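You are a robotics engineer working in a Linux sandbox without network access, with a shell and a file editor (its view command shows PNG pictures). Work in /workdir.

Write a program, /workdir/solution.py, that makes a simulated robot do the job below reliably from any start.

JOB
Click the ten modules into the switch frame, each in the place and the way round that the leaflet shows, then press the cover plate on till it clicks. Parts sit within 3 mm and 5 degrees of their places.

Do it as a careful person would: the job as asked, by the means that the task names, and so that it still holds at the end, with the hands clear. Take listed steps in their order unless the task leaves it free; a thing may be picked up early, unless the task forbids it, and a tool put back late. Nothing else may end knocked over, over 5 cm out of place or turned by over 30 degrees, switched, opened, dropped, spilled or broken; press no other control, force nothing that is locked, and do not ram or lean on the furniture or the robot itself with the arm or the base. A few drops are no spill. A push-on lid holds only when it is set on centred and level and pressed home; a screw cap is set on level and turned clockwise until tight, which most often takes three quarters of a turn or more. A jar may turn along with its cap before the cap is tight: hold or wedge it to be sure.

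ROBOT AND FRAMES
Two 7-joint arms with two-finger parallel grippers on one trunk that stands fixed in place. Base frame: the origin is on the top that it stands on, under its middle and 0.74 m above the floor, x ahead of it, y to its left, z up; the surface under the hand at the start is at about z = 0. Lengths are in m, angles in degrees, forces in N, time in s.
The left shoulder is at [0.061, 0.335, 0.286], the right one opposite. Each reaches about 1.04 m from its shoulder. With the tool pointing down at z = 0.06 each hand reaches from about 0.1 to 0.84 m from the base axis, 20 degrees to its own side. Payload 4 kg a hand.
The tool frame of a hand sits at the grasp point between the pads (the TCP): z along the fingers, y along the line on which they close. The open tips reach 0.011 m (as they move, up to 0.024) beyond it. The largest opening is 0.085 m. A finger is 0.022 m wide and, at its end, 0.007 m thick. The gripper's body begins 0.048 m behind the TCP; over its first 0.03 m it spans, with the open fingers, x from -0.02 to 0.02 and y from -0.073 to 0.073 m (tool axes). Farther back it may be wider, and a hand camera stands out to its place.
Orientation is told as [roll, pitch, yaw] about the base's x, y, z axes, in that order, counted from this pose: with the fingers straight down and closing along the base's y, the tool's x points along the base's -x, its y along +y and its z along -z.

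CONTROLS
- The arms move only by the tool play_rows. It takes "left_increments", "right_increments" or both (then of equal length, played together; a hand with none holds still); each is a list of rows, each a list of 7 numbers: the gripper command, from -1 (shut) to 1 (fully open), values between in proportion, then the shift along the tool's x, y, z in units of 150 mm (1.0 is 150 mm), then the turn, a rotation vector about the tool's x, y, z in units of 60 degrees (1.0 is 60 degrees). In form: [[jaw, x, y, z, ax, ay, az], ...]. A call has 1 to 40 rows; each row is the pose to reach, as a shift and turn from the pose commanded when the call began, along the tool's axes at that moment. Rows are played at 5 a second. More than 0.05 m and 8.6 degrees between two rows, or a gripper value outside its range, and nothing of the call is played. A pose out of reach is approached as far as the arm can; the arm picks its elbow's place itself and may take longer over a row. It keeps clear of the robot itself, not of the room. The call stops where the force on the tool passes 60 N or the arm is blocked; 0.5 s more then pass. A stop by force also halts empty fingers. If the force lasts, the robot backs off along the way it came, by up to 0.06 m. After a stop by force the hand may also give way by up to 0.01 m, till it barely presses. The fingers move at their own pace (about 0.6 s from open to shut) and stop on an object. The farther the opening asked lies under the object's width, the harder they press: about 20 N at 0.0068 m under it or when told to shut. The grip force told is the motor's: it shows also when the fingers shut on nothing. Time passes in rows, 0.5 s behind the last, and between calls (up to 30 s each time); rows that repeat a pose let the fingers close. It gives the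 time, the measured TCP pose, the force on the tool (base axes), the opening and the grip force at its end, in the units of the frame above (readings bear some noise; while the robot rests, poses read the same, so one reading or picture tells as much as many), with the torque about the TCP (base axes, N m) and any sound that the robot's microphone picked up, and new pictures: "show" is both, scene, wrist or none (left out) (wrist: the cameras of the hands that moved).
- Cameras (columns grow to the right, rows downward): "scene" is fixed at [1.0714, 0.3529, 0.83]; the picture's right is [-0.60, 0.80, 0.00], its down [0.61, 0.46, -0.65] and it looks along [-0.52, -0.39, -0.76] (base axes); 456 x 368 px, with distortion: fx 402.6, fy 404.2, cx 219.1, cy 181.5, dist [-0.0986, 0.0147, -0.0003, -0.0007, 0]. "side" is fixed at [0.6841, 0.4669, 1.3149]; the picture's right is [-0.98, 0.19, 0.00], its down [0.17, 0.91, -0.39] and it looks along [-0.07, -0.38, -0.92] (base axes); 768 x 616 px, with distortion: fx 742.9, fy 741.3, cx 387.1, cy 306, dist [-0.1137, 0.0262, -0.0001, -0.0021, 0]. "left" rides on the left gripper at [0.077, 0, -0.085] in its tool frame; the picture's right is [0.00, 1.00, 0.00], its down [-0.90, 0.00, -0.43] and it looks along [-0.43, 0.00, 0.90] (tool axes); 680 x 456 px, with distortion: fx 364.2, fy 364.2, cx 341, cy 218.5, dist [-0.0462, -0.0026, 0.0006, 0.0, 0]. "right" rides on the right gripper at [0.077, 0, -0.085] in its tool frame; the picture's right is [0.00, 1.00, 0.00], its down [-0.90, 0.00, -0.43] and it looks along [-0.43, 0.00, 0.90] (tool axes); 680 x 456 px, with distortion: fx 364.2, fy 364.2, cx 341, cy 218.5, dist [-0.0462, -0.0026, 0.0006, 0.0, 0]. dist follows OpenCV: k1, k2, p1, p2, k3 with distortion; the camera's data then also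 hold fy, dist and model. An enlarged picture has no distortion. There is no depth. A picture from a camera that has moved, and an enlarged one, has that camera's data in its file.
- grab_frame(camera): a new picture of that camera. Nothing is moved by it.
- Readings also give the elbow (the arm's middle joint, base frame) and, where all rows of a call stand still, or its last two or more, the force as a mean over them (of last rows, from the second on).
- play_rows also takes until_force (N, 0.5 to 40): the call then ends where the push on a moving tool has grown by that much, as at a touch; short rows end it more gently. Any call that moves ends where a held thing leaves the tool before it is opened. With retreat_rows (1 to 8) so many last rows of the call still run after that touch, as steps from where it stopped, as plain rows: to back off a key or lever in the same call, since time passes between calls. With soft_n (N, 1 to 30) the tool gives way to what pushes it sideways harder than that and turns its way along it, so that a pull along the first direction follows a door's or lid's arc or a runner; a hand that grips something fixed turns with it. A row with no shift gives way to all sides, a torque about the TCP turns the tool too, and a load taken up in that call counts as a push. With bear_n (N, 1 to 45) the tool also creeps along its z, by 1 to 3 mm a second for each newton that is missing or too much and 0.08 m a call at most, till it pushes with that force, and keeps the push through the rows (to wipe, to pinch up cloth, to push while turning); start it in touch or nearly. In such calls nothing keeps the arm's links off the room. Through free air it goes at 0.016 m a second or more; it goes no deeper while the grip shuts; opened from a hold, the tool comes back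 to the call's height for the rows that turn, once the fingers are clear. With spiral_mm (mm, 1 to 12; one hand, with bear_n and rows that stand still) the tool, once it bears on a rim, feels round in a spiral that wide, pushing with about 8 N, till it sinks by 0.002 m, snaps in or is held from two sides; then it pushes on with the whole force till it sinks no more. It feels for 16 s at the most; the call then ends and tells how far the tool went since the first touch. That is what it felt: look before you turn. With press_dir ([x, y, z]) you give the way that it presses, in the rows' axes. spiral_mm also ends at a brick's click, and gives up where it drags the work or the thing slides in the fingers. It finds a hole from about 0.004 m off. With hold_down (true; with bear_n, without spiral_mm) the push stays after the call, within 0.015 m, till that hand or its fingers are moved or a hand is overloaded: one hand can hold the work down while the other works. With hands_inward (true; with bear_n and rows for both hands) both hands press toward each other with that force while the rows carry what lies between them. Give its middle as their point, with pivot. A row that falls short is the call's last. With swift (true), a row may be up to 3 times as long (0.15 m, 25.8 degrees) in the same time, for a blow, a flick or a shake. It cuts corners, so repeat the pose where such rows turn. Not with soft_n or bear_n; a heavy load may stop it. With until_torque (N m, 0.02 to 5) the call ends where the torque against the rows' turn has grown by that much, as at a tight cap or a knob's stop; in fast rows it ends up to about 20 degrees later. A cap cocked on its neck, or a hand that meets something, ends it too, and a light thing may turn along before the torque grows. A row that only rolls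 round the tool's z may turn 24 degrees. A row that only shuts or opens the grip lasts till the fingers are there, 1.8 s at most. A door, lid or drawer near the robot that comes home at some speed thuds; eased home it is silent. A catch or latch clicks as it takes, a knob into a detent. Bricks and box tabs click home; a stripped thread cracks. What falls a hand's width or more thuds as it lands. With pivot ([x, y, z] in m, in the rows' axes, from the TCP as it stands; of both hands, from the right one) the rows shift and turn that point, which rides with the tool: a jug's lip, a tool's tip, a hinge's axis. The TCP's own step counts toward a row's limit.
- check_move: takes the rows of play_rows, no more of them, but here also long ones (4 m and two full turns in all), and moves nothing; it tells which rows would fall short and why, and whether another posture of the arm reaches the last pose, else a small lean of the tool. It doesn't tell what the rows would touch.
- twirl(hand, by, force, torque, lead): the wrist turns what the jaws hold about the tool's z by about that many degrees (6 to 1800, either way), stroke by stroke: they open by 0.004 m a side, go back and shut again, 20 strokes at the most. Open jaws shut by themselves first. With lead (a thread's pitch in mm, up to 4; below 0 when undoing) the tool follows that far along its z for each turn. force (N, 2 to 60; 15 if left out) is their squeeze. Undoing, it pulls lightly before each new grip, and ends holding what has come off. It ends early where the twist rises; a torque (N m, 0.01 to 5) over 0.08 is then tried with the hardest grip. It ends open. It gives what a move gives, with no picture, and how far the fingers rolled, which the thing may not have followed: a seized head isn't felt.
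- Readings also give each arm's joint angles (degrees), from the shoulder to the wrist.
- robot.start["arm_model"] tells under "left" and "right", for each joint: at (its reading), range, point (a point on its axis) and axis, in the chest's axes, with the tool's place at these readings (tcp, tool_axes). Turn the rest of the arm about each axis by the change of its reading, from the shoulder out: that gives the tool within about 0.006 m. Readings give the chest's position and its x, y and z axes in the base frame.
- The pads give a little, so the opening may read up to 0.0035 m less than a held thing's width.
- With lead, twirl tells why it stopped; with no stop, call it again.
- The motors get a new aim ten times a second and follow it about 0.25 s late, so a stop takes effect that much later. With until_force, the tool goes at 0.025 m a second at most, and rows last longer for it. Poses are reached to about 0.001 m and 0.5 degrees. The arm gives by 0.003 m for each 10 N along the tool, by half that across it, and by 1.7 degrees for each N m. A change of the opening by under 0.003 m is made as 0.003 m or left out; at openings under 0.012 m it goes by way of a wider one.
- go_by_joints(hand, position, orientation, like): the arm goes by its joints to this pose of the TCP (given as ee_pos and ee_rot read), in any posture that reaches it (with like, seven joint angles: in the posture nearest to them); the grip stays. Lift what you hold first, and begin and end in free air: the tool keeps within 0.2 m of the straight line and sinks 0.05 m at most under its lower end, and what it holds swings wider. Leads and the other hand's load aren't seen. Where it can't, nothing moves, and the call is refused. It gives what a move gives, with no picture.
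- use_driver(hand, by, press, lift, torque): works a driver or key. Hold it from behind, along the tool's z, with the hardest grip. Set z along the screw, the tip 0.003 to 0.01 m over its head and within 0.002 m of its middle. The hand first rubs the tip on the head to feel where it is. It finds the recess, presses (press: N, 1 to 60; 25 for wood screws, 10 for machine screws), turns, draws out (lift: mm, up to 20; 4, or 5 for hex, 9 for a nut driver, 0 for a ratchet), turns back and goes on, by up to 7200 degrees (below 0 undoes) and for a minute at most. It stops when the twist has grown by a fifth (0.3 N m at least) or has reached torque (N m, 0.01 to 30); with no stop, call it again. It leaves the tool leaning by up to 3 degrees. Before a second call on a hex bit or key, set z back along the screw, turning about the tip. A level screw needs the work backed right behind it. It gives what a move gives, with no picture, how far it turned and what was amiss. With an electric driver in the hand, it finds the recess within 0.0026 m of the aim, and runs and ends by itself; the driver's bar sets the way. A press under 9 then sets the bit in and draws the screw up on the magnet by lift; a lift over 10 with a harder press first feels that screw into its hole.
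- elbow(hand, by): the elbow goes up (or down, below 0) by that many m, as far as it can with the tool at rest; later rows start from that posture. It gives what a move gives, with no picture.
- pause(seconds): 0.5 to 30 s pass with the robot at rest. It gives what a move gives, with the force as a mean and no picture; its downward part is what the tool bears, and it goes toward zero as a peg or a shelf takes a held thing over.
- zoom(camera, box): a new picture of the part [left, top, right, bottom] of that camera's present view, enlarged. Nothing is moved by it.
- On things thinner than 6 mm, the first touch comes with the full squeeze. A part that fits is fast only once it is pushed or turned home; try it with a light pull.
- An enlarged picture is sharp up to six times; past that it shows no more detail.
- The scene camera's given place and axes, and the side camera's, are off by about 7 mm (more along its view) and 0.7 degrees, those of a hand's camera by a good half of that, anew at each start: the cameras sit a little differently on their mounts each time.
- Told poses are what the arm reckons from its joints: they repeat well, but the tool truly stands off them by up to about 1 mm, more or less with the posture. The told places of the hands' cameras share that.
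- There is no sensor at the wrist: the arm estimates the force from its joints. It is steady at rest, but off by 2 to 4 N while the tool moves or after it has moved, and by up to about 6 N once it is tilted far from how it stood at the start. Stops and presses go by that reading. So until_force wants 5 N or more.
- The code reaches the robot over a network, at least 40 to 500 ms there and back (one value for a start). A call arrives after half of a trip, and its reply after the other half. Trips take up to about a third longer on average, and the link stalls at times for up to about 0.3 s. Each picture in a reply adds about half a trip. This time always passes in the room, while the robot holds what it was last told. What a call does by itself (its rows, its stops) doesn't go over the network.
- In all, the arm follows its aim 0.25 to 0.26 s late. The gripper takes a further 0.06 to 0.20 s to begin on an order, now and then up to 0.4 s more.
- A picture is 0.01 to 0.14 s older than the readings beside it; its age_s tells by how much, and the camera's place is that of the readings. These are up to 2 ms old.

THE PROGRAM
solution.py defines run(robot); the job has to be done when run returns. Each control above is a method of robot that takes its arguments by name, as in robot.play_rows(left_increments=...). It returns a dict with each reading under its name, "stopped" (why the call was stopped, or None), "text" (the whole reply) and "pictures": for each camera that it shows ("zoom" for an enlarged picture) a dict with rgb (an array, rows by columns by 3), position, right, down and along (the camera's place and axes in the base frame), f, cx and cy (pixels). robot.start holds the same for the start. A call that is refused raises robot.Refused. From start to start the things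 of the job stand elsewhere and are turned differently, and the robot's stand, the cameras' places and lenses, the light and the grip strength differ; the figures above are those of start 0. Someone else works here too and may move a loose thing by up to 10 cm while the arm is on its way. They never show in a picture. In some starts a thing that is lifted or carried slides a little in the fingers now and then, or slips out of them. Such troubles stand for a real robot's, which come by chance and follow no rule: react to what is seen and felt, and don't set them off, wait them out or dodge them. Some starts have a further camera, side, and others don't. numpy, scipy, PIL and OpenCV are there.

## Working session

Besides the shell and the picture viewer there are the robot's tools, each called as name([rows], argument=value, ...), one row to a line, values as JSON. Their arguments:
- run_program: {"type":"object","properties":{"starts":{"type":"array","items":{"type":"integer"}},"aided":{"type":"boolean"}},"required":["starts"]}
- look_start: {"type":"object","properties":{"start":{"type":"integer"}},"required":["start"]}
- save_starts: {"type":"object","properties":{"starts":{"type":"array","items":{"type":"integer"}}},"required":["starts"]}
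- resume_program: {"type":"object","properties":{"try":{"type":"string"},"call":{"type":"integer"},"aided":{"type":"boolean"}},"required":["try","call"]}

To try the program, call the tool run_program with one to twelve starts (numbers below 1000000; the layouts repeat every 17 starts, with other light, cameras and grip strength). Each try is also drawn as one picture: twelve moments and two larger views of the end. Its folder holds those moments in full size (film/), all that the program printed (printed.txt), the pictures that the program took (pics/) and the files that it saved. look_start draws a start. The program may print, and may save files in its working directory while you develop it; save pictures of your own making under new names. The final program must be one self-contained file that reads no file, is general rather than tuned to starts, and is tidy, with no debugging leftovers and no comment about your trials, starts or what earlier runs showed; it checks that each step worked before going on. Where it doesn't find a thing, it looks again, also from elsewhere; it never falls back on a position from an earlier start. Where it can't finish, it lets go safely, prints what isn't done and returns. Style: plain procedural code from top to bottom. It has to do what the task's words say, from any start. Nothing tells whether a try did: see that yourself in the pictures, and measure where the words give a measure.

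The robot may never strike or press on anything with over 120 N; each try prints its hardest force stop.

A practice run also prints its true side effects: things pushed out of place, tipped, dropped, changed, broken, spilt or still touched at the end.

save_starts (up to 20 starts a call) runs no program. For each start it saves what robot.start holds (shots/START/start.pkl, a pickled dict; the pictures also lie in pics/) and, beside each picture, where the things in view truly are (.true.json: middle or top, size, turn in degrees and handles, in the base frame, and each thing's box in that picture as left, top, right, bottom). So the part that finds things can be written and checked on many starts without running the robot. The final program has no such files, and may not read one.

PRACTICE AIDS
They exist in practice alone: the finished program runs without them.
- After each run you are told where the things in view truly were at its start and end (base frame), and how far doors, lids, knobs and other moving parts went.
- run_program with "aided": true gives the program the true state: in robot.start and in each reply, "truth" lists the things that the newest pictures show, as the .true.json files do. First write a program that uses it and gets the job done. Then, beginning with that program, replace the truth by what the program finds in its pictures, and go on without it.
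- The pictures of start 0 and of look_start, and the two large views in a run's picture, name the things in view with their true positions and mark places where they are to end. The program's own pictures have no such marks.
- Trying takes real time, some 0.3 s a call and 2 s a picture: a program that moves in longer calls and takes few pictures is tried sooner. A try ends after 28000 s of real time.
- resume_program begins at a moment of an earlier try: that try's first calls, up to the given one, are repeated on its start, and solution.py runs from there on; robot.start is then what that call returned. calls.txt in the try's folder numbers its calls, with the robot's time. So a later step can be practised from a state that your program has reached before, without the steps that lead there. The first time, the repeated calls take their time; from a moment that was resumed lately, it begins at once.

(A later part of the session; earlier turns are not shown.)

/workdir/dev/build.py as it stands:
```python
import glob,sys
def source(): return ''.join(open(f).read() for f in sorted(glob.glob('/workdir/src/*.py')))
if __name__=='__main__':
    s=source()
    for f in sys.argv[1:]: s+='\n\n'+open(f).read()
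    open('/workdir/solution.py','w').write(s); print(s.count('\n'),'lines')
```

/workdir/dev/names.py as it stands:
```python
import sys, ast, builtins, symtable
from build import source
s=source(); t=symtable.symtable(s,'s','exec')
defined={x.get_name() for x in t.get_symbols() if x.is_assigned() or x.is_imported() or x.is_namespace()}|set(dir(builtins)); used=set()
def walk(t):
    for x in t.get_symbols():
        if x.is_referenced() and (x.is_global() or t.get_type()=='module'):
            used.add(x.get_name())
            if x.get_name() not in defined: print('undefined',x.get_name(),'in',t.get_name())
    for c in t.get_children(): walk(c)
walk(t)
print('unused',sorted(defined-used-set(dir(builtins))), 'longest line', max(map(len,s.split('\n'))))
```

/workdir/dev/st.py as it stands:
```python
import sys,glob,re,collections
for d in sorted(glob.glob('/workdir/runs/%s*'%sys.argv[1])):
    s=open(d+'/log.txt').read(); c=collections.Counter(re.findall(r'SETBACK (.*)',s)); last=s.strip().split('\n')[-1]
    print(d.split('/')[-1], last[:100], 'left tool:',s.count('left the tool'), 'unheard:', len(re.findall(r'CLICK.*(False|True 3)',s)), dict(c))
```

```bash
cd /workdir && python3 dev/st.py 032 2>&1 | tail -60; python3 dev/names.py; ls runs | tail -20
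```

```text
032_start170000 [593 1041s] END 0 wall 962 cpu 98 left tool: 0 unheard: 0 {}
032_start170001 [559 1123s] END 0 wall 1035 cpu 85 left tool: 0 unheard: 0 {}
032_start170002 [566 993s] END 0 wall 971 cpu 88 left tool: 0 unheard: 0 {}
032_start170004 [566 1129s] END 0 wall 999 cpu 82 left tool: 0 unheard: 0 {'a part is not where it was': 1}
032_start170005 [620 1137s] END 0 wall 1045 cpu 97 left tool: 0 unheard: 0 {'the part is not between the fingers': 1}
032_start170006 [555 1087s] END 0 wall 983 cpu 86 left tool: 0 unheard: 0 {}
032_start170008 [580 1084s] END 0 wall 988 cpu 88 left tool: 0 unheard: 0 {}
032_start170009 [622 1172s] END 0 wall 1077 cpu 104 left tool: 0 unheard: 0 {}
032_start170012 [798 1752s] END 0 wall 1428 cpu 132 left tool: 3 unheard: 0 {'the arm was stopped on its way': 1, 'the part has slipped out of the fingers': 3, 'the part is not between the fingers': 1}
032_start170013 [590 1139s] END 0 wall 1063 cpu 89 left tool: 0 unheard: 0 {}
032_start170016 [795 1422s] END 0 wall 1292 cpu 126 left tool: 3 unheard: 0 {'the arm was stopped on its way': 3, 'the part cannot be taken as planned': 1}
032_start31337 [731 1450s] END 0 wall 1319 cpu 117 left tool: 3 unheard: 0 {'the arm was stopped on its way': 2, 'the hand met something': 1}
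unused ['run'] longest line 120
030_start31337
030_start333333
030_start369121
030_start444444
030_start555555
030_start666666
030_start90909
031_start31337
032_start170000
032_start170001
032_start170002
032_start170004
032_start170005
032_start170006
032_start170008
032_start170009
032_start170012
032_start170013
032_start170016
032_start31337
```

```bash
cd /workdir && python3 dev/build.py && wc solution.py && grep -n -i -E "DEV|pickle|open\(|truth|imwrite|start [0-9]|trial|run [0-9]" solution.py; python3 -c "import ast;ast.parse(open('solution.py').read())"; sed -n 1,420p solution.py
```

```text
2147 lines
  2147  12848 100864 solution.py
"""Clicks ten modules into a switch frame as its leaflet shows, then presses the cover plate on.

Lengths are in m unless marked mm, angles in degrees. A pose is a 4 x 4 matrix in the base frame.
"""
from itertools import product
from types import SimpleNamespace

import cv2
import numpy as np
from numpy.lib.stride_tricks import sliding_window_view
from scipy.optimize import least_squares
from scipy.spatial import ConvexHull
from scipy.spatial.transform import Rotation

MM = 0.001
X, Y, Z = np.eye(3)
HANDS = ("left", "right")
DOWN = np.diag([-1.0, 1.0, -1.0])  # the tool's axes at zero roll, pitch and yaw
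HALF_TURN = np.diag([-1.0, -1.0, 1.0, 1.0])
FULL_OPENING = 0.0852

# The leaflet, with the frame's label toward the reader: the top row, then the bottom row, left to right.
LEAFLET_ROWS = (("light switch", "light switch", "fan regulator", "light switch", "light switch"),
                ("power switch", "indicator", "socket", "blank", "charger"))

# All that is known of the robot and the room; run() fills it.
world = SimpleNamespace()


class Setback(Exception):
    """A step did not work out."""


# ---------------------------------------------------------------- poses

def turn(axis, degrees):
    """Rotation matrix about an axis."""
    axis = np.asarray(axis, float)
    return Rotation.from_rotvec(axis / np.linalg.norm(axis) * np.radians(degrees)).as_matrix()


def axes_along(direction):
    """Axes whose z has this direction."""
    return Rotation.align_vectors([direction], [Z])[0].as_matrix()


def pose(position=(0, 0, 0), axes=np.eye(3)):
    result = np.eye(4)
    result[:3, :3], result[:3, 3] = axes, position
    return result


def flat_pose(x, y, z, yaw):
    return pose((x, y, z), turn(Z, yaw))


def apply(T, points):
    return np.asarray(points) @ T[:3, :3].T + T[:3, 3]


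def shifted(T, shift):
    return pose(T[:3, 3] + shift, T[:3, :3])


def nudged(T, step):
    """T shifted by step[:3] and turned about its own origin by the rotation vector step[3:]."""
    return pose(T[:3, 3] + step[:3], Rotation.from_rotvec(step[3:]).as_matrix() @ T[:3, :3])


def apart(A, B):
    """Distance and angle between two poses."""
    angle = Rotation.from_matrix(A[:3, :3].T @ B[:3, :3]).magnitude()
    return np.linalg.norm(A[:3, 3] - B[:3, 3]), np.degrees(angle)


def heading(direction):
    return np.degrees(np.arctan2(direction[1], direction[0]))


def first(entries):
    return entries[0]


def grid(*ranges):
    return np.stack(np.meshgrid(*ranges, indexing="ij"), -1).reshape(-1, len(ranges))


# ---------------------------------------------------------------- shapes

def ring(z, half_x, half_y, x=0, y=0):
    """Corners in m of a level rectangle given in mm."""
    return np.array([[x + a * half_x, y + b * half_y, z] for a, b in ((1, 1), (-1, 1), (-1, -1), (1, -1))]) * MM


def outline(corners):
    return list(zip(corners, np.roll(corners, -1, 0)))


def loft_edges(rings):
    edges = [edge for corners in rings for edge in outline(corners)]
    return edges + [edge for low, high in zip(rings, rings[1:]) for edge in zip(low, high)]


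def make_shape(edges, solids, spacing):
    """A shape is a set of points along its edges, and the convex solids that can hide them."""
    points, tangents = [], []
    for a, b in edges:
        length = np.linalg.norm(b - a)
        count = int(length / spacing)
        for k in range(count if count > 1 else 0):
            points.append(a + (b - a) * (k + 1) / (count + 1))
            tangents.append((b - a) / length)
    solids = [np.vstack(solid) for solid in solids]
    corners = np.vstack(solids)
    low, high = corners.min(0), corners.max(0)
    return SimpleNamespace(points=np.array(points), tangents=np.array(tangents), solids=solids, corners=corners,
                           planes=[np.unique(ConvexHull(solid).equations.round(6), axis=0) for solid in solids],
                           middle=(low + high) / 2, radius=np.linalg.norm(high - low) / 2)


def hidden(points, eye, shape, T):
    """Which points the shape, standing at T, hides from the eye."""
    back = np.linalg.inv(T)
    eye = apply(back, eye)
    rays = apply(back, points) - eye
    result = np.zeros(len(points), bool)
    for planes in shape.planes:
        rate = rays @ planes[:, :3].T
        cross = -(planes[:, :3] @ eye + planes[:, 3] + 0.1 * MM) / np.where(np.abs(rate) < 1e-9, 1e-9, rate)
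        enter = np.where(rate <= -1e-9, cross, 0).max(1)
        leave = np.where(rate > -1e-9, cross, 1).min(1)
        result |= enter < np.minimum(leave, 1)
    return result


# ---------------------------------------------------------------- the parts

# A module's origin is the middle of its back, z points to its face and y to the top of its face.
FLANGE_LOW = 22 * MM  # the foot of the flange, which comes to lie on the frame
WIDER = 11.25  # mm on either side, for a double module


def module_shape(wider):
    body = [ring(0, 7.7 + wider, 17.4), ring(4, 9.3 + wider, 19), ring(22, 9.3 + wider, 19)]
    flange = [ring(22, 11 + wider, 22.3), ring(30, 11 + wider, 22.3), ring(31, 10 + wider, 21.3)]
    return make_shape(loft_edges(body[1:]) + outline(body[0]) + loft_edges(flange[:2]), [body, flange], 3 * MM)


MODULE = module_shape(0), module_shape(WIDER)  # a single one and a double one

# What each face shows: x, y, z in mm, and the colour there in a light that makes the bench look like WOOD.
WOOD, WHITE, GREY, DARK, BLACK = (120, 95, 65), (190, 187, 160), (125, 127, 113), (62, 61, 54), (45, 45, 38)
RED, ORANGE, GREEN, BLUE = (175, 60, 45), (200, 120, 25), (80, 170, 70), (60, 100, 165)
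FACES = {
    "light switch": [(0, 12.7, 32.5, RED), (0, 6, 33, WHITE), (0, -6, 34, WHITE), (0, -12.7, 34.5, WHITE)],
    "power switch": [(0, 12.7, 32.5, WHITE), (0, 6, 33, RED), (0, -6, 34, RED), (0, -12.7, 34.5, RED)],
    "indicator": [(0, 12, 34, ORANGE), (0, 6, 34, ORANGE), (0, -6, 31, WHITE), (0, -12, 31, WHITE)],
    "charger": [(3, 9, 31, BLUE), (-3, 9, 31, BLUE), (0, 0, 31, DARK), (0, -7, 31, DARK), (0, -12, 31, GREEN)],
    "blank": [(0, y, 31, GREY) for y in (14, 12, 6, -6, -12, -14)],
    "socket": [(0, 11.5, 31, BLACK), (9.5, -9.5, 31, BLACK), (-9.5, -9.5, 31, BLACK), (0, 0, 31, WHITE)],
    "fan regulator": [(0, 9, 43, BLACK), (0, 4, 43, BLACK), (0, -7, 43, GREY), (7, 0, 43, GREY), (-17, 17, 31, WHITE)],
}
DOUBLE_KINDS = ("socket", "fan regulator")

# What stands out of a face: half x, half y and the height of its top in mm.
KNOBS = {"light switch": (8.5, 18, 35), "power switch": (8.5, 18, 35), "indicator": (6, 15, 34),
         "fan regulator": (13, 13, 43)}

# The frame's origin is the middle of its top, y points away from its label.
FRAME_HEIGHT, BOARD_HEIGHT = 48.4 * MM, 12 * MM
ROW_Y, SLOT_X = (36, -36), (-56.25, -33.75, 0, 33.75, 56.25)  # mm
SLOTS = list(product(range(2), range(5)))  # row and column


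def frame_shape(filled=()):
    """The frame, with the flanges of modules in these slots."""
    rings = [ring(0, 83, 68), ring(-5, 83, 68)]
    solids = [rings[:]]
    for row, column in SLOTS:
        x, y = SLOT_X[column], ROW_Y[row]
        wider = 0 if x else WIDER
        if (row, column) in filled:
            rings += [ring(0, 11 + wider, 22.3, x, y), ring(8.5, 10.7 + wider, 22, x, y)]
            solids.append(rings[-2:])
        else:
            rings.append(ring(0, 9.7 + wider, 19.4, x, y))
    return make_shape([edge for corners in rings for edge in outline(corners)], solids, 5 * MM)


FRAME = frame_shape()
FRAME_BARS = [(83, 16.6, 0, 0), (83, 6.3, 0, 61.7), (83, 6.3, 0, -61.7), (8.5, 68, 74.5, 0), (8.5, 68, -74.5, 0)]

# The cover's origin is the middle of its top. It lies on battens at first.
COVER_THICKNESS, COVER_BAR, BATTEN_HEIGHT = 8 * MM, 26.2 * MM, 18 * MM
COVER_RINGS = [ring(0, 89, 74), ring(-8, 89, 74)] + [ring(0, 68, 22.9, 0, y) for y in ROW_Y]
COVER_BARS = [(89, 13.1, 0, 0), (89, 7.55, 0, 66.45), (89, 7.55, 0, -66.45), (10.5, 74, 78.5, 0), (10.5, 74, -78.5, 0)]
COVER = make_shape([edge for corners in COVER_RINGS for edge in outline(corners)],
                   [[ring(0, *bar), ring(-8, *bar)] for bar in COVER_BARS], 5 * MM)

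# The leaflet's origin is the middle of its front foot, y points to its back.
LEAFLET_WIDTH, LEAFLET_DEPTH, LEAFLET_HEIGHT, LEAFLET_LEAN = 0.42, 0.193, 0.265, 25

# The ways in which a part can lie on the bench.
WAYS = {"upright": np.eye(3), "side": turn(Y, -84.6), "end": turn(X, 79.6), "face": turn(Y, 180)}


def rest_pose(shape, way):
    """The pose in which the shape lies this way on the bench, with its middle over the origin."""
    corners = shape.corners @ WAYS[way].T
    low, high = corners.min(0), corners.max(0)
    return pose(-np.append((low + high)[:2] / 2, low[2]), WAYS[way])


def way_of(T):
    return ("side", "end", "upright" if T[2, 2] > 0 else "face")[np.abs(T[2, :3]).argmax()]


def make_part(shape, T):
    """The record of a module or the cover."""
    return SimpleNamespace(shape=shape, pose=T, way=way_of(T), double=shape is MODULE[1], slot=None, clicked=False,
                           kind="cover" if shape is COVER else None, full_presses=0)


def middle_of(part):
    return apply(part.pose, part.shape.middle)


def lies_flat(part):
    """Whether the part rests on the bench itself."""
    rest = rest_pose(part.shape, part.way)
    slant = np.abs(np.abs(part.pose[2, :3]) - np.abs(rest[2, :3])).max()
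    return abs(part.pose[2, 3] - rest[2, 3]) < 4 * MM and slant < 0.06


def is_stray(part):
    """Whether this is a module that has come to lie on top of something."""
    return part.shape is not COVER and part.slot is None and not lies_flat(part)


def troubles_at(point):
    """How many steps have failed with a part at this place."""
    return sum(np.linalg.norm(each[:2] - point[:2]) < 0.03 for each in world.troubles)


def failures(part):
    return troubles_at(middle_of(part))


def parts():
    return world.modules + [world.cover] * (world.cover is not None)


# ---------------------------------------------------------------- the arms and what they must not touch

def read_arm(model, chest):
    """Shoulder, link lengths and joint senses, found by turning all joints of the model back to zero."""
    points, axes = np.array(model["point"] + [model["tcp"]]), np.array(model["axis"])
    tool_axes = np.array(model["tool_axes"]).T
    for i, angle in enumerate(model["at"]):
        back = turn(axes[i], -angle)
        points[i + 1:] = (points[i + 1:] - points[i]) @ back.T + points[i]
        axes[i + 1:] = axes[i + 1:] @ back.T
        tool_axes = back @ tool_axes
    points += chest
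    limits = np.array(model["range"])
    limits[2], limits[5, 0] = (-110, 110), 3  # the shoulder is never turned over, and the wrist is bent one way only
    return SimpleNamespace(shoulder=np.append(points[0, :2], points[1, 2]), lengths=np.diff(points[1::2, 2]),
                           senses=axes.round().sum(1), tool_axes=tool_axes.round(), limits=limits)


def forward(hand, postures):
    """Elbows, wrists and tool poses for rows of joint angles."""
    arm = world.arms[hand]
    angles = np.atleast_2d(postures) * arm.senses
    upper = Rotation.from_euler("ZYZ", angles[:, :3], degrees=True).as_matrix()
    lower = upper @ Rotation.from_rotvec(angles[:, 3:4] * Y, degrees=True).as_matrix()
    last = lower @ Rotation.from_euler("ZYZ", angles[:, 4:], degrees=True).as_matrix()
    elbows = arm.shoulder + arm.lengths[0] * upper[:, :, 2]
    wrists = elbows + arm.lengths[1] * lower[:, :, 2]
    tools = np.tile(np.eye(4), (len(angles), 1, 1))
    tools[:, :3, :3], tools[:, :3, 3] = last @ arm.tool_axes, wrists + arm.lengths[2] * last[:, :, 2]
    return elbows, wrists, tools


def ball_joint_angles(axes):
    """Both sets of z-y-z angles that give these axes."""
    angles = np.degrees([np.arctan2(axes[:, 1, 2], axes[:, 0, 2]), np.arccos(np.clip(axes[:, 2, 2], -1, 1)),
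                         np.arctan2(axes[:, 2, 1], -axes[:, 2, 0])]).T
    return angles, angles * [1, -1, 1] + [180, 0, 180]


def backward(hand, T):
    """Rows of joint angles that put the tool at T, with the elbow at various places."""
    arm = world.arms[hand]
    upper_arm, forearm, hand_length = arm.lengths
    span = T[:3, 3] - hand_length * T[:3, 2] - arm.shoulder
    length = np.linalg.norm(span)
    if not 0.25 < length < upper_arm + forearm - 0.008:
        return np.zeros((0, 7))
    along = span / length
    across = np.cross(along, Z) / np.linalg.norm(along[:2])
    foot = (upper_arm ** 2 + length ** 2 - forearm ** 2) / (2 * length)
    swivel = np.radians(np.arange(-65, 66, 10))[:, None]
    elbows = foot * along + np.sqrt(upper_arm ** 2 - foot ** 2) * (
        np.cos(swivel) * np.cross(across, along) + np.sin(swivel) * across)
    upper, lower = elbows / upper_arm, (span - elbows) / forearm
    hinge = np.cross(upper, lower)
    hinge /= np.linalg.norm(hinge, axis=1, keepdims=True)
    bend = np.degrees(np.arccos(np.sum(upper * lower, 1, keepdims=True)))
    shoulders = ball_joint_angles(np.stack([np.cross(hinge, upper), hinge, upper], 2))
    wrists = ball_joint_angles(np.stack([np.cross(hinge, lower), hinge, lower], 1) @ T[:3, :3] @ arm.tool_axes.T)
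    postures = (np.vstack([np.hstack([a, bend, b]) for a in shoulders for b in wrists]) * arm.senses + 180) % 360 - 180
    return postures[within_limits(hand, postures)]


def within_limits(hand, postures):
    low, high = world.arms[hand].limits.T
    return np.all((postures > low + 7) & (postures < high - 7), -1)


def tip_depth(gap):
    """How far the fingertips reach beyond the TCP at this opening."""
    return (np.sqrt(57 ** 2 - (gap / MM / 2 - 6.1) ** 2) - 32.8) * MM


def hand_balls(gap):
    """The hand as balls in the tool frame: rows of x, y, z and radius."""
    half, tip = gap / MM / 2, tip_depth(gap) / MM
    finger = [(x, half + 3.5, tip - z, 3.5) for x in (-7.5, 0, 7.5) for z in (3.5, 10, 17, 24, 31)]
    finger += [(x, half + y, tip, 0) for x in (-11, 11) for y in (0, 7)] + [(x, half + 13, tip - 6, 0) for x in (-8, 8)]
    finger += [(x, half + 8, tip - z, 5.5) for x in (-3.5, 3.5) for z in (11, 20, 29, 38)]
    finger += [(0, half + 16, tip - 55, 19), (0, 34 + 0.6 * half, tip / 2 - 65, 18), (0, 52 + half / 5, -75, 18)]
    finger += [(0, 18, -72, 27), (55, 25, -157, 28)]
    body = [(-43, 0, -104, 24), (81, 0, -101, 23)] + [(0, 0, -z, 42) for z in range(120, 310, 30)]
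    return np.vstack([finger, np.multiply(finger, [1, -1, 1, 1]), body]) * MM


def point_balls(points):
    return np.c_[points, np.zeros(len(points))]


def placed(T, balls):
    """Balls given in the frame of T, for one pose or a stack of them."""
    middles = balls[:, :3] @ np.swapaxes(T[..., :3, :3], -1, -2) + T[..., None, :3, 3]
    return np.concatenate([middles, np.broadcast_to(balls[:, 3:], middles[..., :1].shape)], -1)


def link_balls(hand, postures, outset=0.6):
    """The upper arm, from this share of its length on, and the forearm as balls; one set for each posture."""
    elbows, wrists, _ = forward(hand, postures)
    shoulder = world.arms[hand].shoulder
    middles = np.concatenate([np.linspace(shoulder + outset * (elbows - shoulder), elbows, 7, axis=1),
                              np.linspace(elbows, wrists, 7, axis=1)], 1)
    return np.concatenate([middles, np.full(middles[..., :1].shape, 0.058)], -1)


def block(T, low, high):
    """An obstacle: the box between two corners in the frame of T, as its pose and half sizes."""
    return T @ pose(np.add(low, high) / 2), np.subtract(high, low) / 2


def grown(blocks, margin):
    return [(T, half + margin) for T, half in blocks]


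def beam(a, b, radius):
    """An obstacle round the line from a to b."""
    return block(pose(a, axes_along(b - a)), (-radius,) * 3, (radius, radius, np.linalg.norm(b - a) + radius))


def part_blocks(part):
    """The part as obstacles: its body, and what stands out of its face."""
    blocks = [block(part.pose, part.shape.corners.min(0), part.shape.corners.max(0))]
    knob = KNOBS.get(part.kind or ("fan regulator" if part.double else "light switch"))
    if knob:
        blocks.append(block(part.pose, np.multiply(knob, (-MM, -MM, 0)), np.multiply(knob, MM)))
    return blocks


def solid_blocks(part):
    """The part as blocks that follow its shape."""
    return [block(part.pose, solid.min(0), solid.max(0)) for solid in part.shape.solids]


def all_part_blocks(spare=None):
    return [each for part in parts() if part is not spare for each in part_blocks(part)]


def stand():
    """The robot's post, mast, head and arm columns, each as its two ends and its radius."""
    lines = [((0, 0, 0), (0, 0, 0.06), 0.05), ((0, 0, 0.1), (-0.17, 0, 0.85), 0.035),
             ((-0.17, -0.04, 0.9), (-0.17, 0.04, 0.9), 0.07)]
    lines += [(arm.shoulder * [1, 1, 0], arm.shoulder, 0.052) for arm in world.arms.values()]
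    return [(np.array(a), np.array(b), radius) for a, b, radius in lines]


def frame_block():
    return block(world.frame, (-0.083, -0.068, -FRAME_HEIGHT), (0.083, 0.068, 0))


def board_block():
    return block(world.frame, (-0.122, -0.087, -FRAME_HEIGHT), (0.122, 0.087, BOARD_HEIGHT - FRAME_HEIGHT))


def leaflet_blocks():
    half, slant = LEAFLET_WIDTH / 2 + 0.005, LEAFLET_HEIGHT / np.cos(np.radians(LEAFLET_LEAN))
    return [block(world.leaflet @ pose(axes=turn(X, -LEAFLET_LEAN)), (-half, 0, 0), (half, 0.01, slant)),
            block(world.leaflet, (-half, 0.12, 0), (half, LEAFLET_DEPTH, LEAFLET_HEIGHT)),
            block(world.leaflet, (-half, 0.06, 0), (half, 0.12, LEAFLET_HEIGHT / 2))]


def furniture():
    """The leaflet, the frame with its board, and the cover's battens, as far as they have been found."""
    return leaflet_blocks() + ([] if world.frame is None else [frame_block(), board_block()]) + world.battens


def big_things():
    """What can hide a module on the bench."""
    return leaflet_blocks() + [frame_block()] + (part_blocks(world.cover) if world.cover else [])
```

```bash
cd /workdir && sed -n 420,1000p solution.py
```

```text
def room_blocks():
    """The bench, the wall and the robot's stand."""
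    bench, wall = block(pose(), (-2, -2, -1), (2, 2, 0)), block(world.wall, (-2, 0, 0), (2, 1, 2))
    return [bench, wall] + [beam(*line) for line in stand()]


def obstacles(hand, spare=None, as_now=False):
    """All that this hand and its arm must keep clear of, the other arm parked or as it is now.

    Spare is a part to leave out.
    """
    other = other_hand(hand)
    elbow, wrist, T = (each[0] for each in forward(other, joints(other) if as_now else world.parking[other]))
    blocks = [beam(world.arms[other].shoulder, elbow, 0.06), beam(elbow, wrist, 0.06),
              block(T, (-0.1, -0.1, -0.31), (0.1, 0.1, 0.03))]
    return stacked(blocks + room_blocks() + furniture() + all_part_blocks(spare) + world.clutter)


def stacked(blocks):
    poses, halves = (np.array(each) for each in zip(*blocks))
    return np.linalg.inv(poses), halves


def clearance(balls, blocks):
    """The least distance from each set of balls to the stacked blocks."""
    backs, halves = blocks
    local = (balls[..., :3] @ backs[:, :3, :3].reshape(-1, 3).T).reshape(*balls.shape[:-1], -1, 3) + backs[:, :3, 3]
    beyond = np.abs(local) - halves
    distance = np.linalg.norm(np.maximum(beyond, 0), axis=-1) + np.minimum(beyond.max(-1), 0)
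    return (distance.min(-1) - balls[..., 3]).min(-1)


def screened(points, eye, blocks):
    """Which points the stacked blocks hide from the eye."""
    backs, halves = blocks
    origins = backs[:, :3, :3] @ eye + backs[:, :3, 3]
    rays = np.einsum("bij,nj->nbi", backs[:, :3, :3], points - eye) + 1e-12
    near, far = (-np.sign(rays) * halves - origins) / rays, (np.sign(rays) * halves - origins) / rays
    return np.any(near.max(-1) < np.minimum(far.min(-1), 0.995), 1)


def screens_for(part=None):
    """The frame and all other parts, as stacked blocks that can hide this part."""
    others = [each for other in parts() if other is not part for each in solid_blocks(other)]
    return stacked(grown([frame_block()] + others, -MM / 2))


def best_posture(hand, T, blocks, near):
    """The easiest posture for this tool pose that keeps the arm clear, and its cost; near is the posture before."""
    postures = backward(hand, T)
    if not len(postures):
        return None, np.inf
    room = clearance(link_balls(hand, postures), blocks)
    low, high = world.arms[hand].limits.T
    spare = np.minimum(postures - low, high - postures)
    elbows = forward(hand, postures)[0]
    cost = (np.abs(postures - near).max(1) / 100 + np.abs(postures - near).sum(1) / 400
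            + 12 * (elbows[:, 2].max() - elbows[:, 2]) + 30 * np.maximum(0.1 - room, 0)
            + np.maximum(28 - spare, 0).sum(1) / 10 + np.maximum(45 - postures[:, 3], 0) / 15
            + np.maximum(np.abs(postures[:, 4]) - 90, 0) / 50 + np.where(room < 0.025, np.inf, 0))
    return postures[cost.argmin()], cost.min()


def direct_legs(hand, start, end):
    """The straight line in joint angles, cut into legs on which the tool goes straight enough for go_by_joints."""
    track = forward(hand, np.linspace(start, end, 15))[2][:, :3, 3]
    if (np.linalg.norm(track - np.linspace(track[0], track[-1], 15), axis=1).max() < 0.15
            and track[:, 2].min() > min(track[0, 2], track[-1, 2]) - 0.03):
        return [end]
    return direct_legs(hand, start, (start + end) / 2) + direct_legs(hand, (start + end) / 2, end)


def room_on(hand, postures, balls, blocks):
    """The places of the tool in these postures, and the clearances of the hand and of the arm."""
    tools = forward(hand, postures)[2]
    rooms = clearance(placed(tools, balls), blocks), clearance(link_balls(hand, postures), blocks)
    return tools[:, :3, 3], np.column_stack(rooms)


def way_is_free(hand, way, balls, blocks, ends, growth, margins=(0.028, 0.04)):
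    """Whether straight lines through these postures keep the hand and the arm clear by the margins.

    Ends holds the places and clearances at the outset and the goal; from there the clearance must grow at this rate.
    """
    for stride, (start, end) in product((6, 1), list(zip(way, way[1:]))):
        count = int(np.max(np.abs(end - start) / (1.5, 1.5, 1.5, 1.5, 3, 3, 5))) + 6
        places, room = room_on(hand, np.linspace(start, end, count)[stride // 2::stride], balls, blocks)
        needed = ends[1] - 0.004 + growth * np.linalg.norm(places[:, None] - ends[0], axis=2)[..., None]
        if np.any(room < np.minimum(needed.min(1), margins)):
            return False
    return True


def plan_way(hand, goal, balls, blocks, detour):
    """Postures that lead from the present one to the goal: straight, over a rise or, with detour, round about."""
    start = joints(hand)
    ends = room_on(hand, np.array([start, goal]), balls, blocks)
    ways = [[start, goal]]
    for lift, stops in product(np.outer([3, 6, 10, 15, 22, 30], np.eye(7)[1]), ([0.5], [0.8], [0.2], [0, 1])):
        ways.append([start, *(start + np.outer(stops, goal - start) - lift), goal])
    for growth, way in product((0.2, 0.05), [] if detour else ways):
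        if within_limits(hand, np.array(way))[1:-1].all() and way_is_free(hand, way, balls, blocks, ends, growth):
            return way
    trees = [[start]], [[goal]]
    for margins, spread in product(((0.028, 0.04), (0.018, 0.02)), np.repeat([8, 15, 25, 40], 2)):
        vias = start + world.random.uniform(0, 1, (60, 1)) * (goal - start) + world.random.normal(0, spread, (60, 7))
        vias = vias[within_limits(hand, vias)]
        tools = forward(hand, vias)[2]
        vias = vias[(clearance(placed(tools, balls), blocks) > 0.05) & (tools[:, 2, 2] < -0.4)]
        for via in sorted(vias, key=lambda q: np.abs(q - start).max() + np.abs(q - goal).max()):
            links = [next((way for way in tree[:1] + sorted(tree[1:], key=lambda way: np.abs(way[-1] - via).sum())[:2]
                           if way_is_free(hand, [way[-1], via], balls, blocks, ends, 0.03, margins)), None)
                     for tree in trees]
            if all(links):
                return links[0] + [via] + links[1][::-1]
            for tree, way in zip(trees, links):
                if way:
                    tree.append(way + [via])
    raise Setback("no free way for the arm")


# ---------------------------------------------------------------- moving

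def command(name, **arguments):
    """Calls the robot and keeps its readings."""
    try:
        reply = getattr(world.robot, name)(**arguments)
    except world.robot.Refused as refusal:
        raise Setback(f"{name} was refused: {refusal}") from None
    world.now.update(reply)
    world.clicks += any(word in str(reply.get("heard")) for word in ("snap", "click"))
    return reply


def other_hand(hand):
    return HANDS[hand == HANDS[0]]


def tool(hand):
    axes = Rotation.from_euler("xyz", world.now[hand + "_ee_rot"], degrees=True).as_matrix()
    return pose(world.now[hand + "_ee_pos"], axes @ DOWN)


def joints(hand):
    return np.array(world.now[hand + "_joint angles"], float)


def opening(hand):
    return world.now[hand + "_finger_gap"]


def slide(hand, T=None, gap=None, step=0.02, rest=2, **options):
    """Moves the tool straight to T, with the fingers told to take this gap, and lets it come to rest."""
    if gap is not None:
        world.gaps[hand] = gap
    change = np.eye(4) if T is None else np.linalg.inv(tool(hand)) @ T
    shift, twist = change[:3, 3], Rotation.from_matrix(change[:3, :3]).as_rotvec(degrees=True)
    count = int(min(max(np.linalg.norm(shift) / step, np.linalg.norm(twist) / 4), 39 - rest)) + 1
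    jaw = 2 * world.gaps[hand] / FULL_OPENING - 1
    rows = [np.r_[jaw, part * shift / 0.15, part * twist / 60].tolist()
            for part in np.minimum(np.arange(1, count + rest + 1) / count, 1)]
    return command("play_rows", **{hand + "_increments": rows}, **options)


def slide_exactly(hand, T, **options):
    for _ in range(3):
        distance, angle = apart(tool(hand), T)
        if distance < 0.5 * MM and angle < 0.4:
            return
        if slide(hand, T, **options)["stopped"]:
            raise Setback("the hand met something")


def lower(hand, T, force=10):
    """Moves slowly to T, or until the hand is pushed back. Returns how far above T it has stopped."""
    slide(hand, T, step=0.005, until_force=force)
    return tool(hand)[2, 3] - T[2, 3]


def bear_down(hand, force, **options):
    """Pushes straight down with this force."""
    slide(hand, bear_n=force, press_dir=(-tool(hand)[2, :3]).tolist(), **options)


def rise(hand, height):
    """Lifts the tool straight up. After a hard push one move falls short."""
    T = shifted(tool(hand), height * Z)
    slide(hand, T, step=0.012, rest=1)
    if apart(tool(hand), T)[0] > 0.005:
        slide(hand, T, step=0.012, rest=1)


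def travel(hand, T, posture, load=np.zeros((0, 4)), spare=None):
    """Goes through free air to the tool pose T; load is what the hand holds, as balls in the tool frame."""
    balls = np.vstack([hand_balls(opening(hand)), load])
    for attempt in range(4):
        way = plan_way(hand, posture, balls, obstacles(hand, spare, as_now=True), detour=attempt > 0)
        legs = [leg for start, end in zip(way, way[1:]) for leg in direct_legs(hand, start, end)]
        try:
            for like, goal in zip(legs, list(forward(hand, legs)[2][:-1]) + [T]):
                angles = Rotation.from_matrix(goal[:3, :3] @ DOWN).as_euler("xyz", degrees=True)
                reply = command("go_by_joints", hand=hand, position=goal[:3, 3].tolist(),
                                orientation=angles.tolist(), like=like.tolist())
                if reply["stopped"]:
                    break
        except Setback:
            continue
        if apart(tool(hand), T)[0] > 0.01:
            raise Setback("the arm was stopped on its way")
        return
    raise Setback("the arm found no way")


def parking_posture(hand):
    """A posture with the hand drawn up before its own shoulder, out of the other one's way."""
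    shoulder = world.arms[hand].shoulder
    blocks = stacked(room_blocks() + furniture())
    choices = []
    for outward, yaw in grid([0.1, 0.05, 0, -0.05, -0.1], [0, 90]):
        T = pose(shoulder + [0.21, outward * np.sign(shoulder[1]), 0.09], turn(Z, yaw) @ DOWN)
        if clearance(np.array([[*T[:3, 3] + 0.1 * Z, 0.11]]), blocks) > 0.03:
            posture, cost = best_posture(hand, T, blocks, np.array([0, -15, 0, 110, 0, 85, 90]))
            choices.append((cost - 6 * outward, posture))
    return cheapest(choices, "no place to park the arm")[1]


def park(hand):
    posture = np.append(world.parking[hand][:6], joints(hand)[6].clip(-160, 160))
    travel(hand, forward(hand, posture)[2][0], posture)
    world.parked.add(hand)


def working_hand():
    return min(HANDS, key=lambda hand: hand in world.parked)


def take_turn(hand):
    """Makes this hand the working one."""
    if other_hand(hand) not in world.parked:
        park(other_hand(hand))
    world.parked.discard(hand)


def cheapest(choices, complaint):
    """The choice with the lowest cost, which is its first entry."""
    best = min(choices, key=first, default=(np.inf,))
    if best[0] == np.inf:
        raise Setback(complaint)
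    return best


# ---------------------------------------------------------------- pictures

def make_view(camera, picture):
    """A picture freed of distortion, with its camera's told pose and the pixels that the arms leave open."""
    rgb, f, centre = picture["rgb"], picture["f"], np.array([picture["cx"], picture["cy"]])
    if "dist" in picture:
        lens, plain = (np.array([[f, 0, centre[0]], [0, fy, centre[1]], [0, 0, 1]]) for fy in (picture["fy"], f))
        maps = cv2.initUndistortRectifyMap(lens, np.array(picture["dist"]), None, plain, rgb.shape[1::-1], cv2.CV_32FC1)
        rgb = cv2.remap(rgb, *maps, cv2.INTER_LINEAR, borderMode=cv2.BORDER_REPLICATE)
    axes = Rotation.from_matrix(np.c_[picture["right"], picture["down"], picture["along"]]).as_matrix()
    smooth = cv2.GaussianBlur(rgb.astype(np.float32), (0, 0), 0.8)
    view = SimpleNamespace(camera=camera, told=pose(picture["position"], axes), f=f, centre=centre, rgb=smooth,
                           log=np.log(smooth + 15), open=np.ones(rgb.shape[:2], np.uint8))
    balls = [placed(tool(hand), hand_balls(opening(hand))) for hand in HANDS]
    balls += [link_balls(hand, joints(hand), 0.1)[0] for hand in HANDS]
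    balls = np.vstack(balls + [np.linspace([*a, radius], [*b, radius], 20) for a, b, radius in stand()])
    depths = (balls[:, :3] - view.told[:3, 3]) @ axes[:, 2]
    for middle, radius, depth in zip(project(view, balls[:, :3]), balls[:, 3], depths):
        if depth > radius + 0.02:
            cv2.circle(view.open, middle.round().astype(int).tolist(), int(1.15 * f * radius / depth) + 2, 0, -1)
    return view


def eye(view):
    """The camera's pose, with what has been learnt of how it really sits."""
    return view.told @ world.mount_errors.get(view.camera, np.eye(4))


def project(view, points, camera_pose=None):
    local = apply(np.linalg.inv(eye(view) if camera_pose is None else camera_pose), points)
    return local[..., :2] / np.maximum(local[..., 2:], 0.01) * view.f + view.centre


def sample(image, pixels):
    """The image at these places (a table of columns and rows), and zero outside it."""
    return cv2.remap(np.asarray(image, np.float32), np.asarray(pixels, np.float32), None, cv2.INTER_LINEAR)


def silhouette(view, solids):
    """The pixels covered by convex solids, each given by its corners."""
    mask = np.zeros_like(view.open)
    for corners in solids:
        pixels = np.clip(project(view, corners), -9999, 9999).round().astype(np.int32)
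        cv2.fillConvexPoly(mask, cv2.convexHull(pixels), 1)
    return mask


def block_corners(blocks):
    return [apply(T, grid(*[(-1, 1)] * 3) * half) for T, half in blocks]


def tint(rgb):
    """Colour without brightness: red against blue, and green against both."""
    log = np.log(rgb + 6)
    return np.stack([log[..., 0] - log[..., 2], 2 * log[..., 1] - log[..., 0] - log[..., 2]], -1)


def learn_wood(view):
    """Takes the warmest large part of a wide picture for the bench."""
    tints = tint(view.rgb[::3, ::3]).reshape(-1, 2)
    warm = tints[tints[:, 0] > np.percentile(tints[:, 0], 95) - 0.15]
    if len(warm) >= world.wood_counts.get(view.camera, 0) or np.median(warm[:, 0]) > world.wood[view.camera][0] + 0.15:
        world.wood[view.camera], world.wood_counts[view.camera] = np.median(warm, 0), len(warm)
        world.wood_colours[view.camera] = np.median(view.rgb[wood_pixels(view)], 0)


def off_wood(view):
    return tint(view.rgb) - world.wood[view.camera]


def wood_pixels(view):
    difference = off_wood(view)
    return (np.linalg.norm(difference, axis=-1) < 0.23) & (view.open > 0)


def wide_view(hand):
    view = make_view(hand, command("grab_frame", camera=hand)["pictures"][hand])
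    learn_wood(view)
    return view


def close_view(hand, point, radius):
    """An enlarged picture of what lies within this radius of the point."""
    camera = world.cameras[hand]
    local = apply(np.linalg.inv(tool(hand) @ camera.mount), point)
    middle, half = local[:2] / local[2] * camera.f + camera.centre, radius / local[2] * camera.f
    low, high = np.clip([middle - half, middle + half], 0, camera.size).astype(int)
    return make_view(hand, command("zoom", camera=hand, box=low.tolist() + high.tolist())["pictures"]["zoom"])


def camera_choices(hand, point, distance, leans, yaws, wish):
    """The poses from which this hand's camera can look at the point: cost, hand, tool pose and posture."""
    blocks, balls = obstacles(hand), hand_balls(opening(hand))
    back = np.linalg.inv(world.cameras[hand].mount)
    for lean, yaw in grid(leans, yaws):
        axes = turn(Z, yaw) @ turn(Y, -lean)
        along = -axes[:, 2]
        T = pose(point - distance * along, axes @ turn(Y, -7) @ np.c_[Y, X, -Z]) @ back
        if clearance(placed(T, balls), blocks) > 0.04:
            posture, cost = best_posture(hand, T, blocks, joints(hand))
            cost += (wish(along) if wish else lean / 15) + 1.5 * (hand in world.parked) + world.random.uniform(0, 0.5)
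            if cost < np.inf:
                yield cost, hand, T, posture


def bring_camera(point, distance, hands=HANDS, leans=(0, 13, 25, 38), yaws=range(0, 360, 20), wish=None):
    """Brings a hand's camera to look at the point, if need be from farther off and at more of a slant.

    Wish may give a further cost for each viewing direction.
    """
    for farther, more in ((0, 0), (0.07, 6), (0.14, 14)):
        choices = [choice for hand in hands
                   for choice in camera_choices(hand, point, distance + farther, np.add(leans, more), yaws, wish)]
        if choices:
            break
    _, hand, T, posture = cheapest(choices, "no camera can look there")
    take_turn(hand)
    travel(hand, T, posture)
    return hand


# ---------------------------------------------------------------- fitting shapes to edges

def edge_pixels(view, shape, T):
    """Where the shape's edge points lie in the picture, the normals there, and which can be seen."""
    points = apply(T, shape.points)
    pixels = project(view, points)
    along = project(view, points + MM * shape.tangents @ T[:3, :3].T) - pixels
    normals = along[:, ::-1] * [1, -1] / (np.linalg.norm(along, axis=1, keepdims=True) + 1e-9)
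    return pixels, normals, ~hidden(points, eye(view)[:3, 3], shape, T)


def pixels_per_metre(view, point):
    return view.f / ((point - eye(view)[:3, 3]) @ eye(view)[:3, 2])


def match_edges(view, shape, T, reach, screens=None):
    """For each edge point of the shape, the best edge in the picture within about this reach.

    Screens are stacked blocks that may stand in front of the shape.
    """
    pixels, normals, visible = edge_pixels(view, shape, T)
    visible &= sample(view.open, [pixels])[0] > 0.99
    if screens:
        visible &= ~screened(apply(T, shape.points), eye(view)[:3, 3], screens)
    scale = pixels_per_metre(view, T[:3, 3])
    width = max(reach * scale, 1.2)
    steps = np.arange(-int(2 * width) - 3, int(2 * width) + 4)
    lines = pixels[:, None] + steps[:, None] * normals[:, None]
    along = normals[:, None, ::-1] * [1, -1]
    profile = np.mean([cv2.remap(view.log, (lines + k * along).astype(np.float32), None, cv2.INTER_LINEAR,
                                 borderMode=cv2.BORDER_REPLICATE) for k in (-3, -1, 1, 3)], 0)
    slope = np.linalg.norm(profile[:, 2:] - profile[:, :-2], axis=2)
    before, here, after = slope[:, :-2], slope[:, 1:-1], slope[:, 2:]
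    offsets = steps[2:-2] + np.clip(0.5 * (before - after) / np.minimum(before - 2 * here + after, -1e-6), -1, 1)
    peaks = (here >= before) & (here > after) & (here > 0.035)
    merit = peaks * np.sqrt(np.minimum(here / 0.3, 1)) * np.exp(-0.5 * (offsets / width) ** 2)
    best = np.arange(len(pixels)), merit.argmax(1)
    return SimpleNamespace(pixels=pixels, normals=normals, visible=visible, weights=merit[best] * visible,
                           targets=np.sum(normals * pixels, 1) + offsets[best], scale=scale)


def misfit(view, shape, T, match, camera_pose=None):
    """Weighted distances in m between the shape's edge points and their matches."""
    pixels = project(view, apply(T, shape.points), camera_pose)
    return (np.sum(pixels * match.normals, 1) - match.targets) * match.weights / match.scale


def leeway(shifts, turns, axes=np.eye(3)):
    """How far a pose may be expected to be off: along (mm) and about (degrees) the given axes."""
    return np.kron(np.eye(2), axes) * np.r_[np.multiply(shifts, MM), np.radians(turns)]


def fit(views, shape, T, freedom, reaches=(3, 2, 1.2, 0.7, 0.4), screens=None):
    """Moves the shape from T, within its leeway, until its edges lie on those of the pictures.

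    Returns the pose and the matches in the last picture.
    """
    step = np.zeros(6)
    for reach in np.multiply(reaches, MM):
        poses = [nudged(T, freedom @ (step + 0.01 * d)) for d in np.eye(7, 6, -1)]
        matches = [(view, match_edges(view, shape, poses[0], reach, screens)) for view in views]
        now, *moved = (np.hstack([misfit(view, shape, each, match) for view, match in matches]) / (1.5 * reach)
                       for each in poses)
        slopes = (np.array(moved) - now) / 0.01
        step -= np.linalg.solve(slopes @ slopes.T + np.eye(6), slopes @ now + step)
    T = nudged(T, freedom @ step)
    return T, match_edges(views[-1], shape, T, 0.5 * MM, screens)


def share(flags, among):
    return np.sum(flags & among) / max(among.sum(), 1)


def support(match):
    """The share of the visible edge points that have an edge under them."""
    return share(match.weights > 0.25, match.visible)


def strengths(match):
    """For each edge point, how clear its edge is, from 0 to 1."""
    return np.minimum(match.weights / 0.6, 1)


def clarity(matches):
    """How clearly the visible edge points are seen, from 0 to 1. Too few of them count for less."""
    return sum(strengths(match).sum() for match in matches) / max(sum(match.visible.sum() for match in matches), 80)


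def explained(match):
    """How many points' worth of the picture's edges the shape accounts for. Points that share an edge count once."""
    normals, pixels, targets = (each[match.visible] for each in (match.normals, match.pixels, match.targets))
    found = (pixels + normals * (targets - np.sum(pixels * normals, 1))[:, None]) / match.scale / MM
    gaps = found[:, None] - found
    sharing = (np.abs(np.sum(gaps * normals, 2)) < 0.4) * np.maximum(1 - np.linalg.norm(gaps, axis=2) / 3, 0)
    return np.sum(strengths(match)[match.visible] / sharing.sum(1))


def shift_grid(radius, step, heights=(0,)):
    steps = np.arange(-int(radius / step), int(radius / step) + 1) * step
    return grid(steps, steps, heights)


def edge_windows(view, zoom, reach, worth):
    """For each of eight slants and each pixel of the picture at this zoom, the strength of such edges round about."""
    small, worth = (cv2.resize(image, None, fx=zoom, fy=zoom, interpolation=cv2.INTER_AREA)
                    for image in (view.log, np.float32(view.open * worth)))
    dx, dy = cv2.Sobel(small, -1, 1, 0), cv2.Sobel(small, -1, 0, 1)
    layers = []
    for angle in np.arange(8) * np.pi / 8:
        across, along = (np.linalg.norm(dx * np.cos(a) + dy * np.sin(a), axis=2) for a in (angle, angle + np.pi / 2))
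        layer = np.sqrt(np.clip(across - along - 0.08, 0, 1)) * worth
        layers.append(np.pad(cv2.GaussianBlur(cv2.dilate(layer, np.ones((2, 2))), (0, 0), 0.8), reach))
    return sliding_window_view(np.float32(layers), (2 * reach + 1,) * 2, axis=(1, 2))


def search(views, guesses, shifts, cell, worth=lambda view: 1):
    """Moves each guess (shape, pose) by that one of the shifts with which it fits best. Returns them, the best first.

    Cell is the detail looked at. Worth may tell for each pixel of a view how much an edge there counts.
    """
    middle = np.mean([apply(T, shape.middle) for shape, T in guesses], 0)
    lookups = []
    for view in views:
        zoom = 1 / (cell * pixels_per_metre(view, middle))
        offsets = ((project(view, middle + shifts) - project(view, middle)) * zoom).round().astype(int)
        reach = np.abs(offsets).max()
        windows = edge_windows(view, zoom, reach, worth(view))
        lookups.append((view, zoom, (offsets + reach) @ [1, 2 * reach + 1], windows))
    results = []
    for shape, T in guesses:
        scores = 0
        for view, zoom, offsets, windows in lookups:
            pixels, normals, visible = edge_pixels(view, shape, T)
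            last = np.subtract(windows.shape[2:0:-1], 1)
            columns, rows = np.clip(pixels[visible] * zoom, 0, last).round().astype(int).T
            slants = np.round(np.arctan2(normals[visible, 1], normals[visible, 0]) * 8 / np.pi).astype(int) % 8
            scores += windows[slants, rows, columns].mean(0).take(offsets)
        results.append((-scores.max(), (shape, shifted(T, shifts[scores.argmax()]))))
    return [guess for _, guess in sorted(results, key=first)]


# ---------------------------------------------------------------- a map of the bench

CELL = 0.004
MAP_X, MAP_Y = np.arange(-0.1, 1.15, CELL), np.arange(-0.7, 0.85, CELL)
CELLS = grid(MAP_X, MAP_Y).reshape(len(MAP_X), len(MAP_Y), 2)


def cells_at(height):
    return np.dstack([CELLS, np.full(CELLS.shape[:2], height)])


def cells_near(point, radius):
    return np.linalg.norm(CELLS - point[:2], axis=2) < radius


def opened(cells, width):
    """The map without what is narrower than this many cells."""
    return cv2.morphologyEx(np.uint8(cells), cv2.MORPH_OPEN, np.ones((width, width))) > 0


def bench_map(views, height, covers=(), grain=1):
    """The cells at this height through which a view saw wood, and those where views saw only something else."""
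    wood, seen = np.zeros((2, *CELLS.shape[:2]), bool)
    for view in views:
        pixels = project(view, cells_at(height))
        open_pixels = view.open & ~silhouette(view, block_corners(covers))
        wood |= opened(sample(wood_pixels(view) & open_pixels, pixels) > 0.7, grain)
        seen |= sample(open_pixels, pixels) > 0.99
    return wood, seen & ~wood


def blue_map(views, height):
    """The share of the views that saw each cell blue."""
    blue, seen = np.zeros((2, *CELLS.shape[:2]))
    for view in views:
        pixels = project(view, cells_at(height))
        blue += sample(np.clip(-off_wood(view)[..., 0] / 0.3 - 1.7, 0, 1) * view.open, pixels)
        seen += sample(view.open, pixels)
    return blue / np.maximum(seen, 1)


def find_pattern(layers, size, yaws, height):
    """The score and pose at which a pattern fits the maps best.

    Each layer is a map and the boxes (x, y, half x, half y in mm) over which its mean counts toward the score.
    """
    steps = np.arange(-int(size / CELL), int(size / CELL) + 1) * CELL / MM
    choices = []
    for yaw in yaws:
        local = grid(steps, steps) @ turn(Z, yaw)[:2, :2]
        score = 0
        for layer, boxes in layers:
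            inside = np.any([np.all(np.abs(local - box[:2]) < box[2:], 1) for box in boxes], 0).reshape(len(steps), -1)
            kernel = np.float32(inside / inside.sum())
            score += cv2.filter2D(np.float32(layer), -1, kernel, borderType=cv2.BORDER_CONSTANT)
        choices.append((score.max(), flat_pose(*CELLS.reshape(-1, 2)[score.argmax()], height, yaw)))
    return max(choices, key=first)


def border(half_x, half_y, width):
    """Four boxes round a rectangle."""
    return [box for side in (-1, 1) for box in ((side * (half_x + width / 2), 0, width / 2, half_y),
                                                (0, side * (half_y + width / 2), half_x, width / 2))]


def find_leaflet(views):
```

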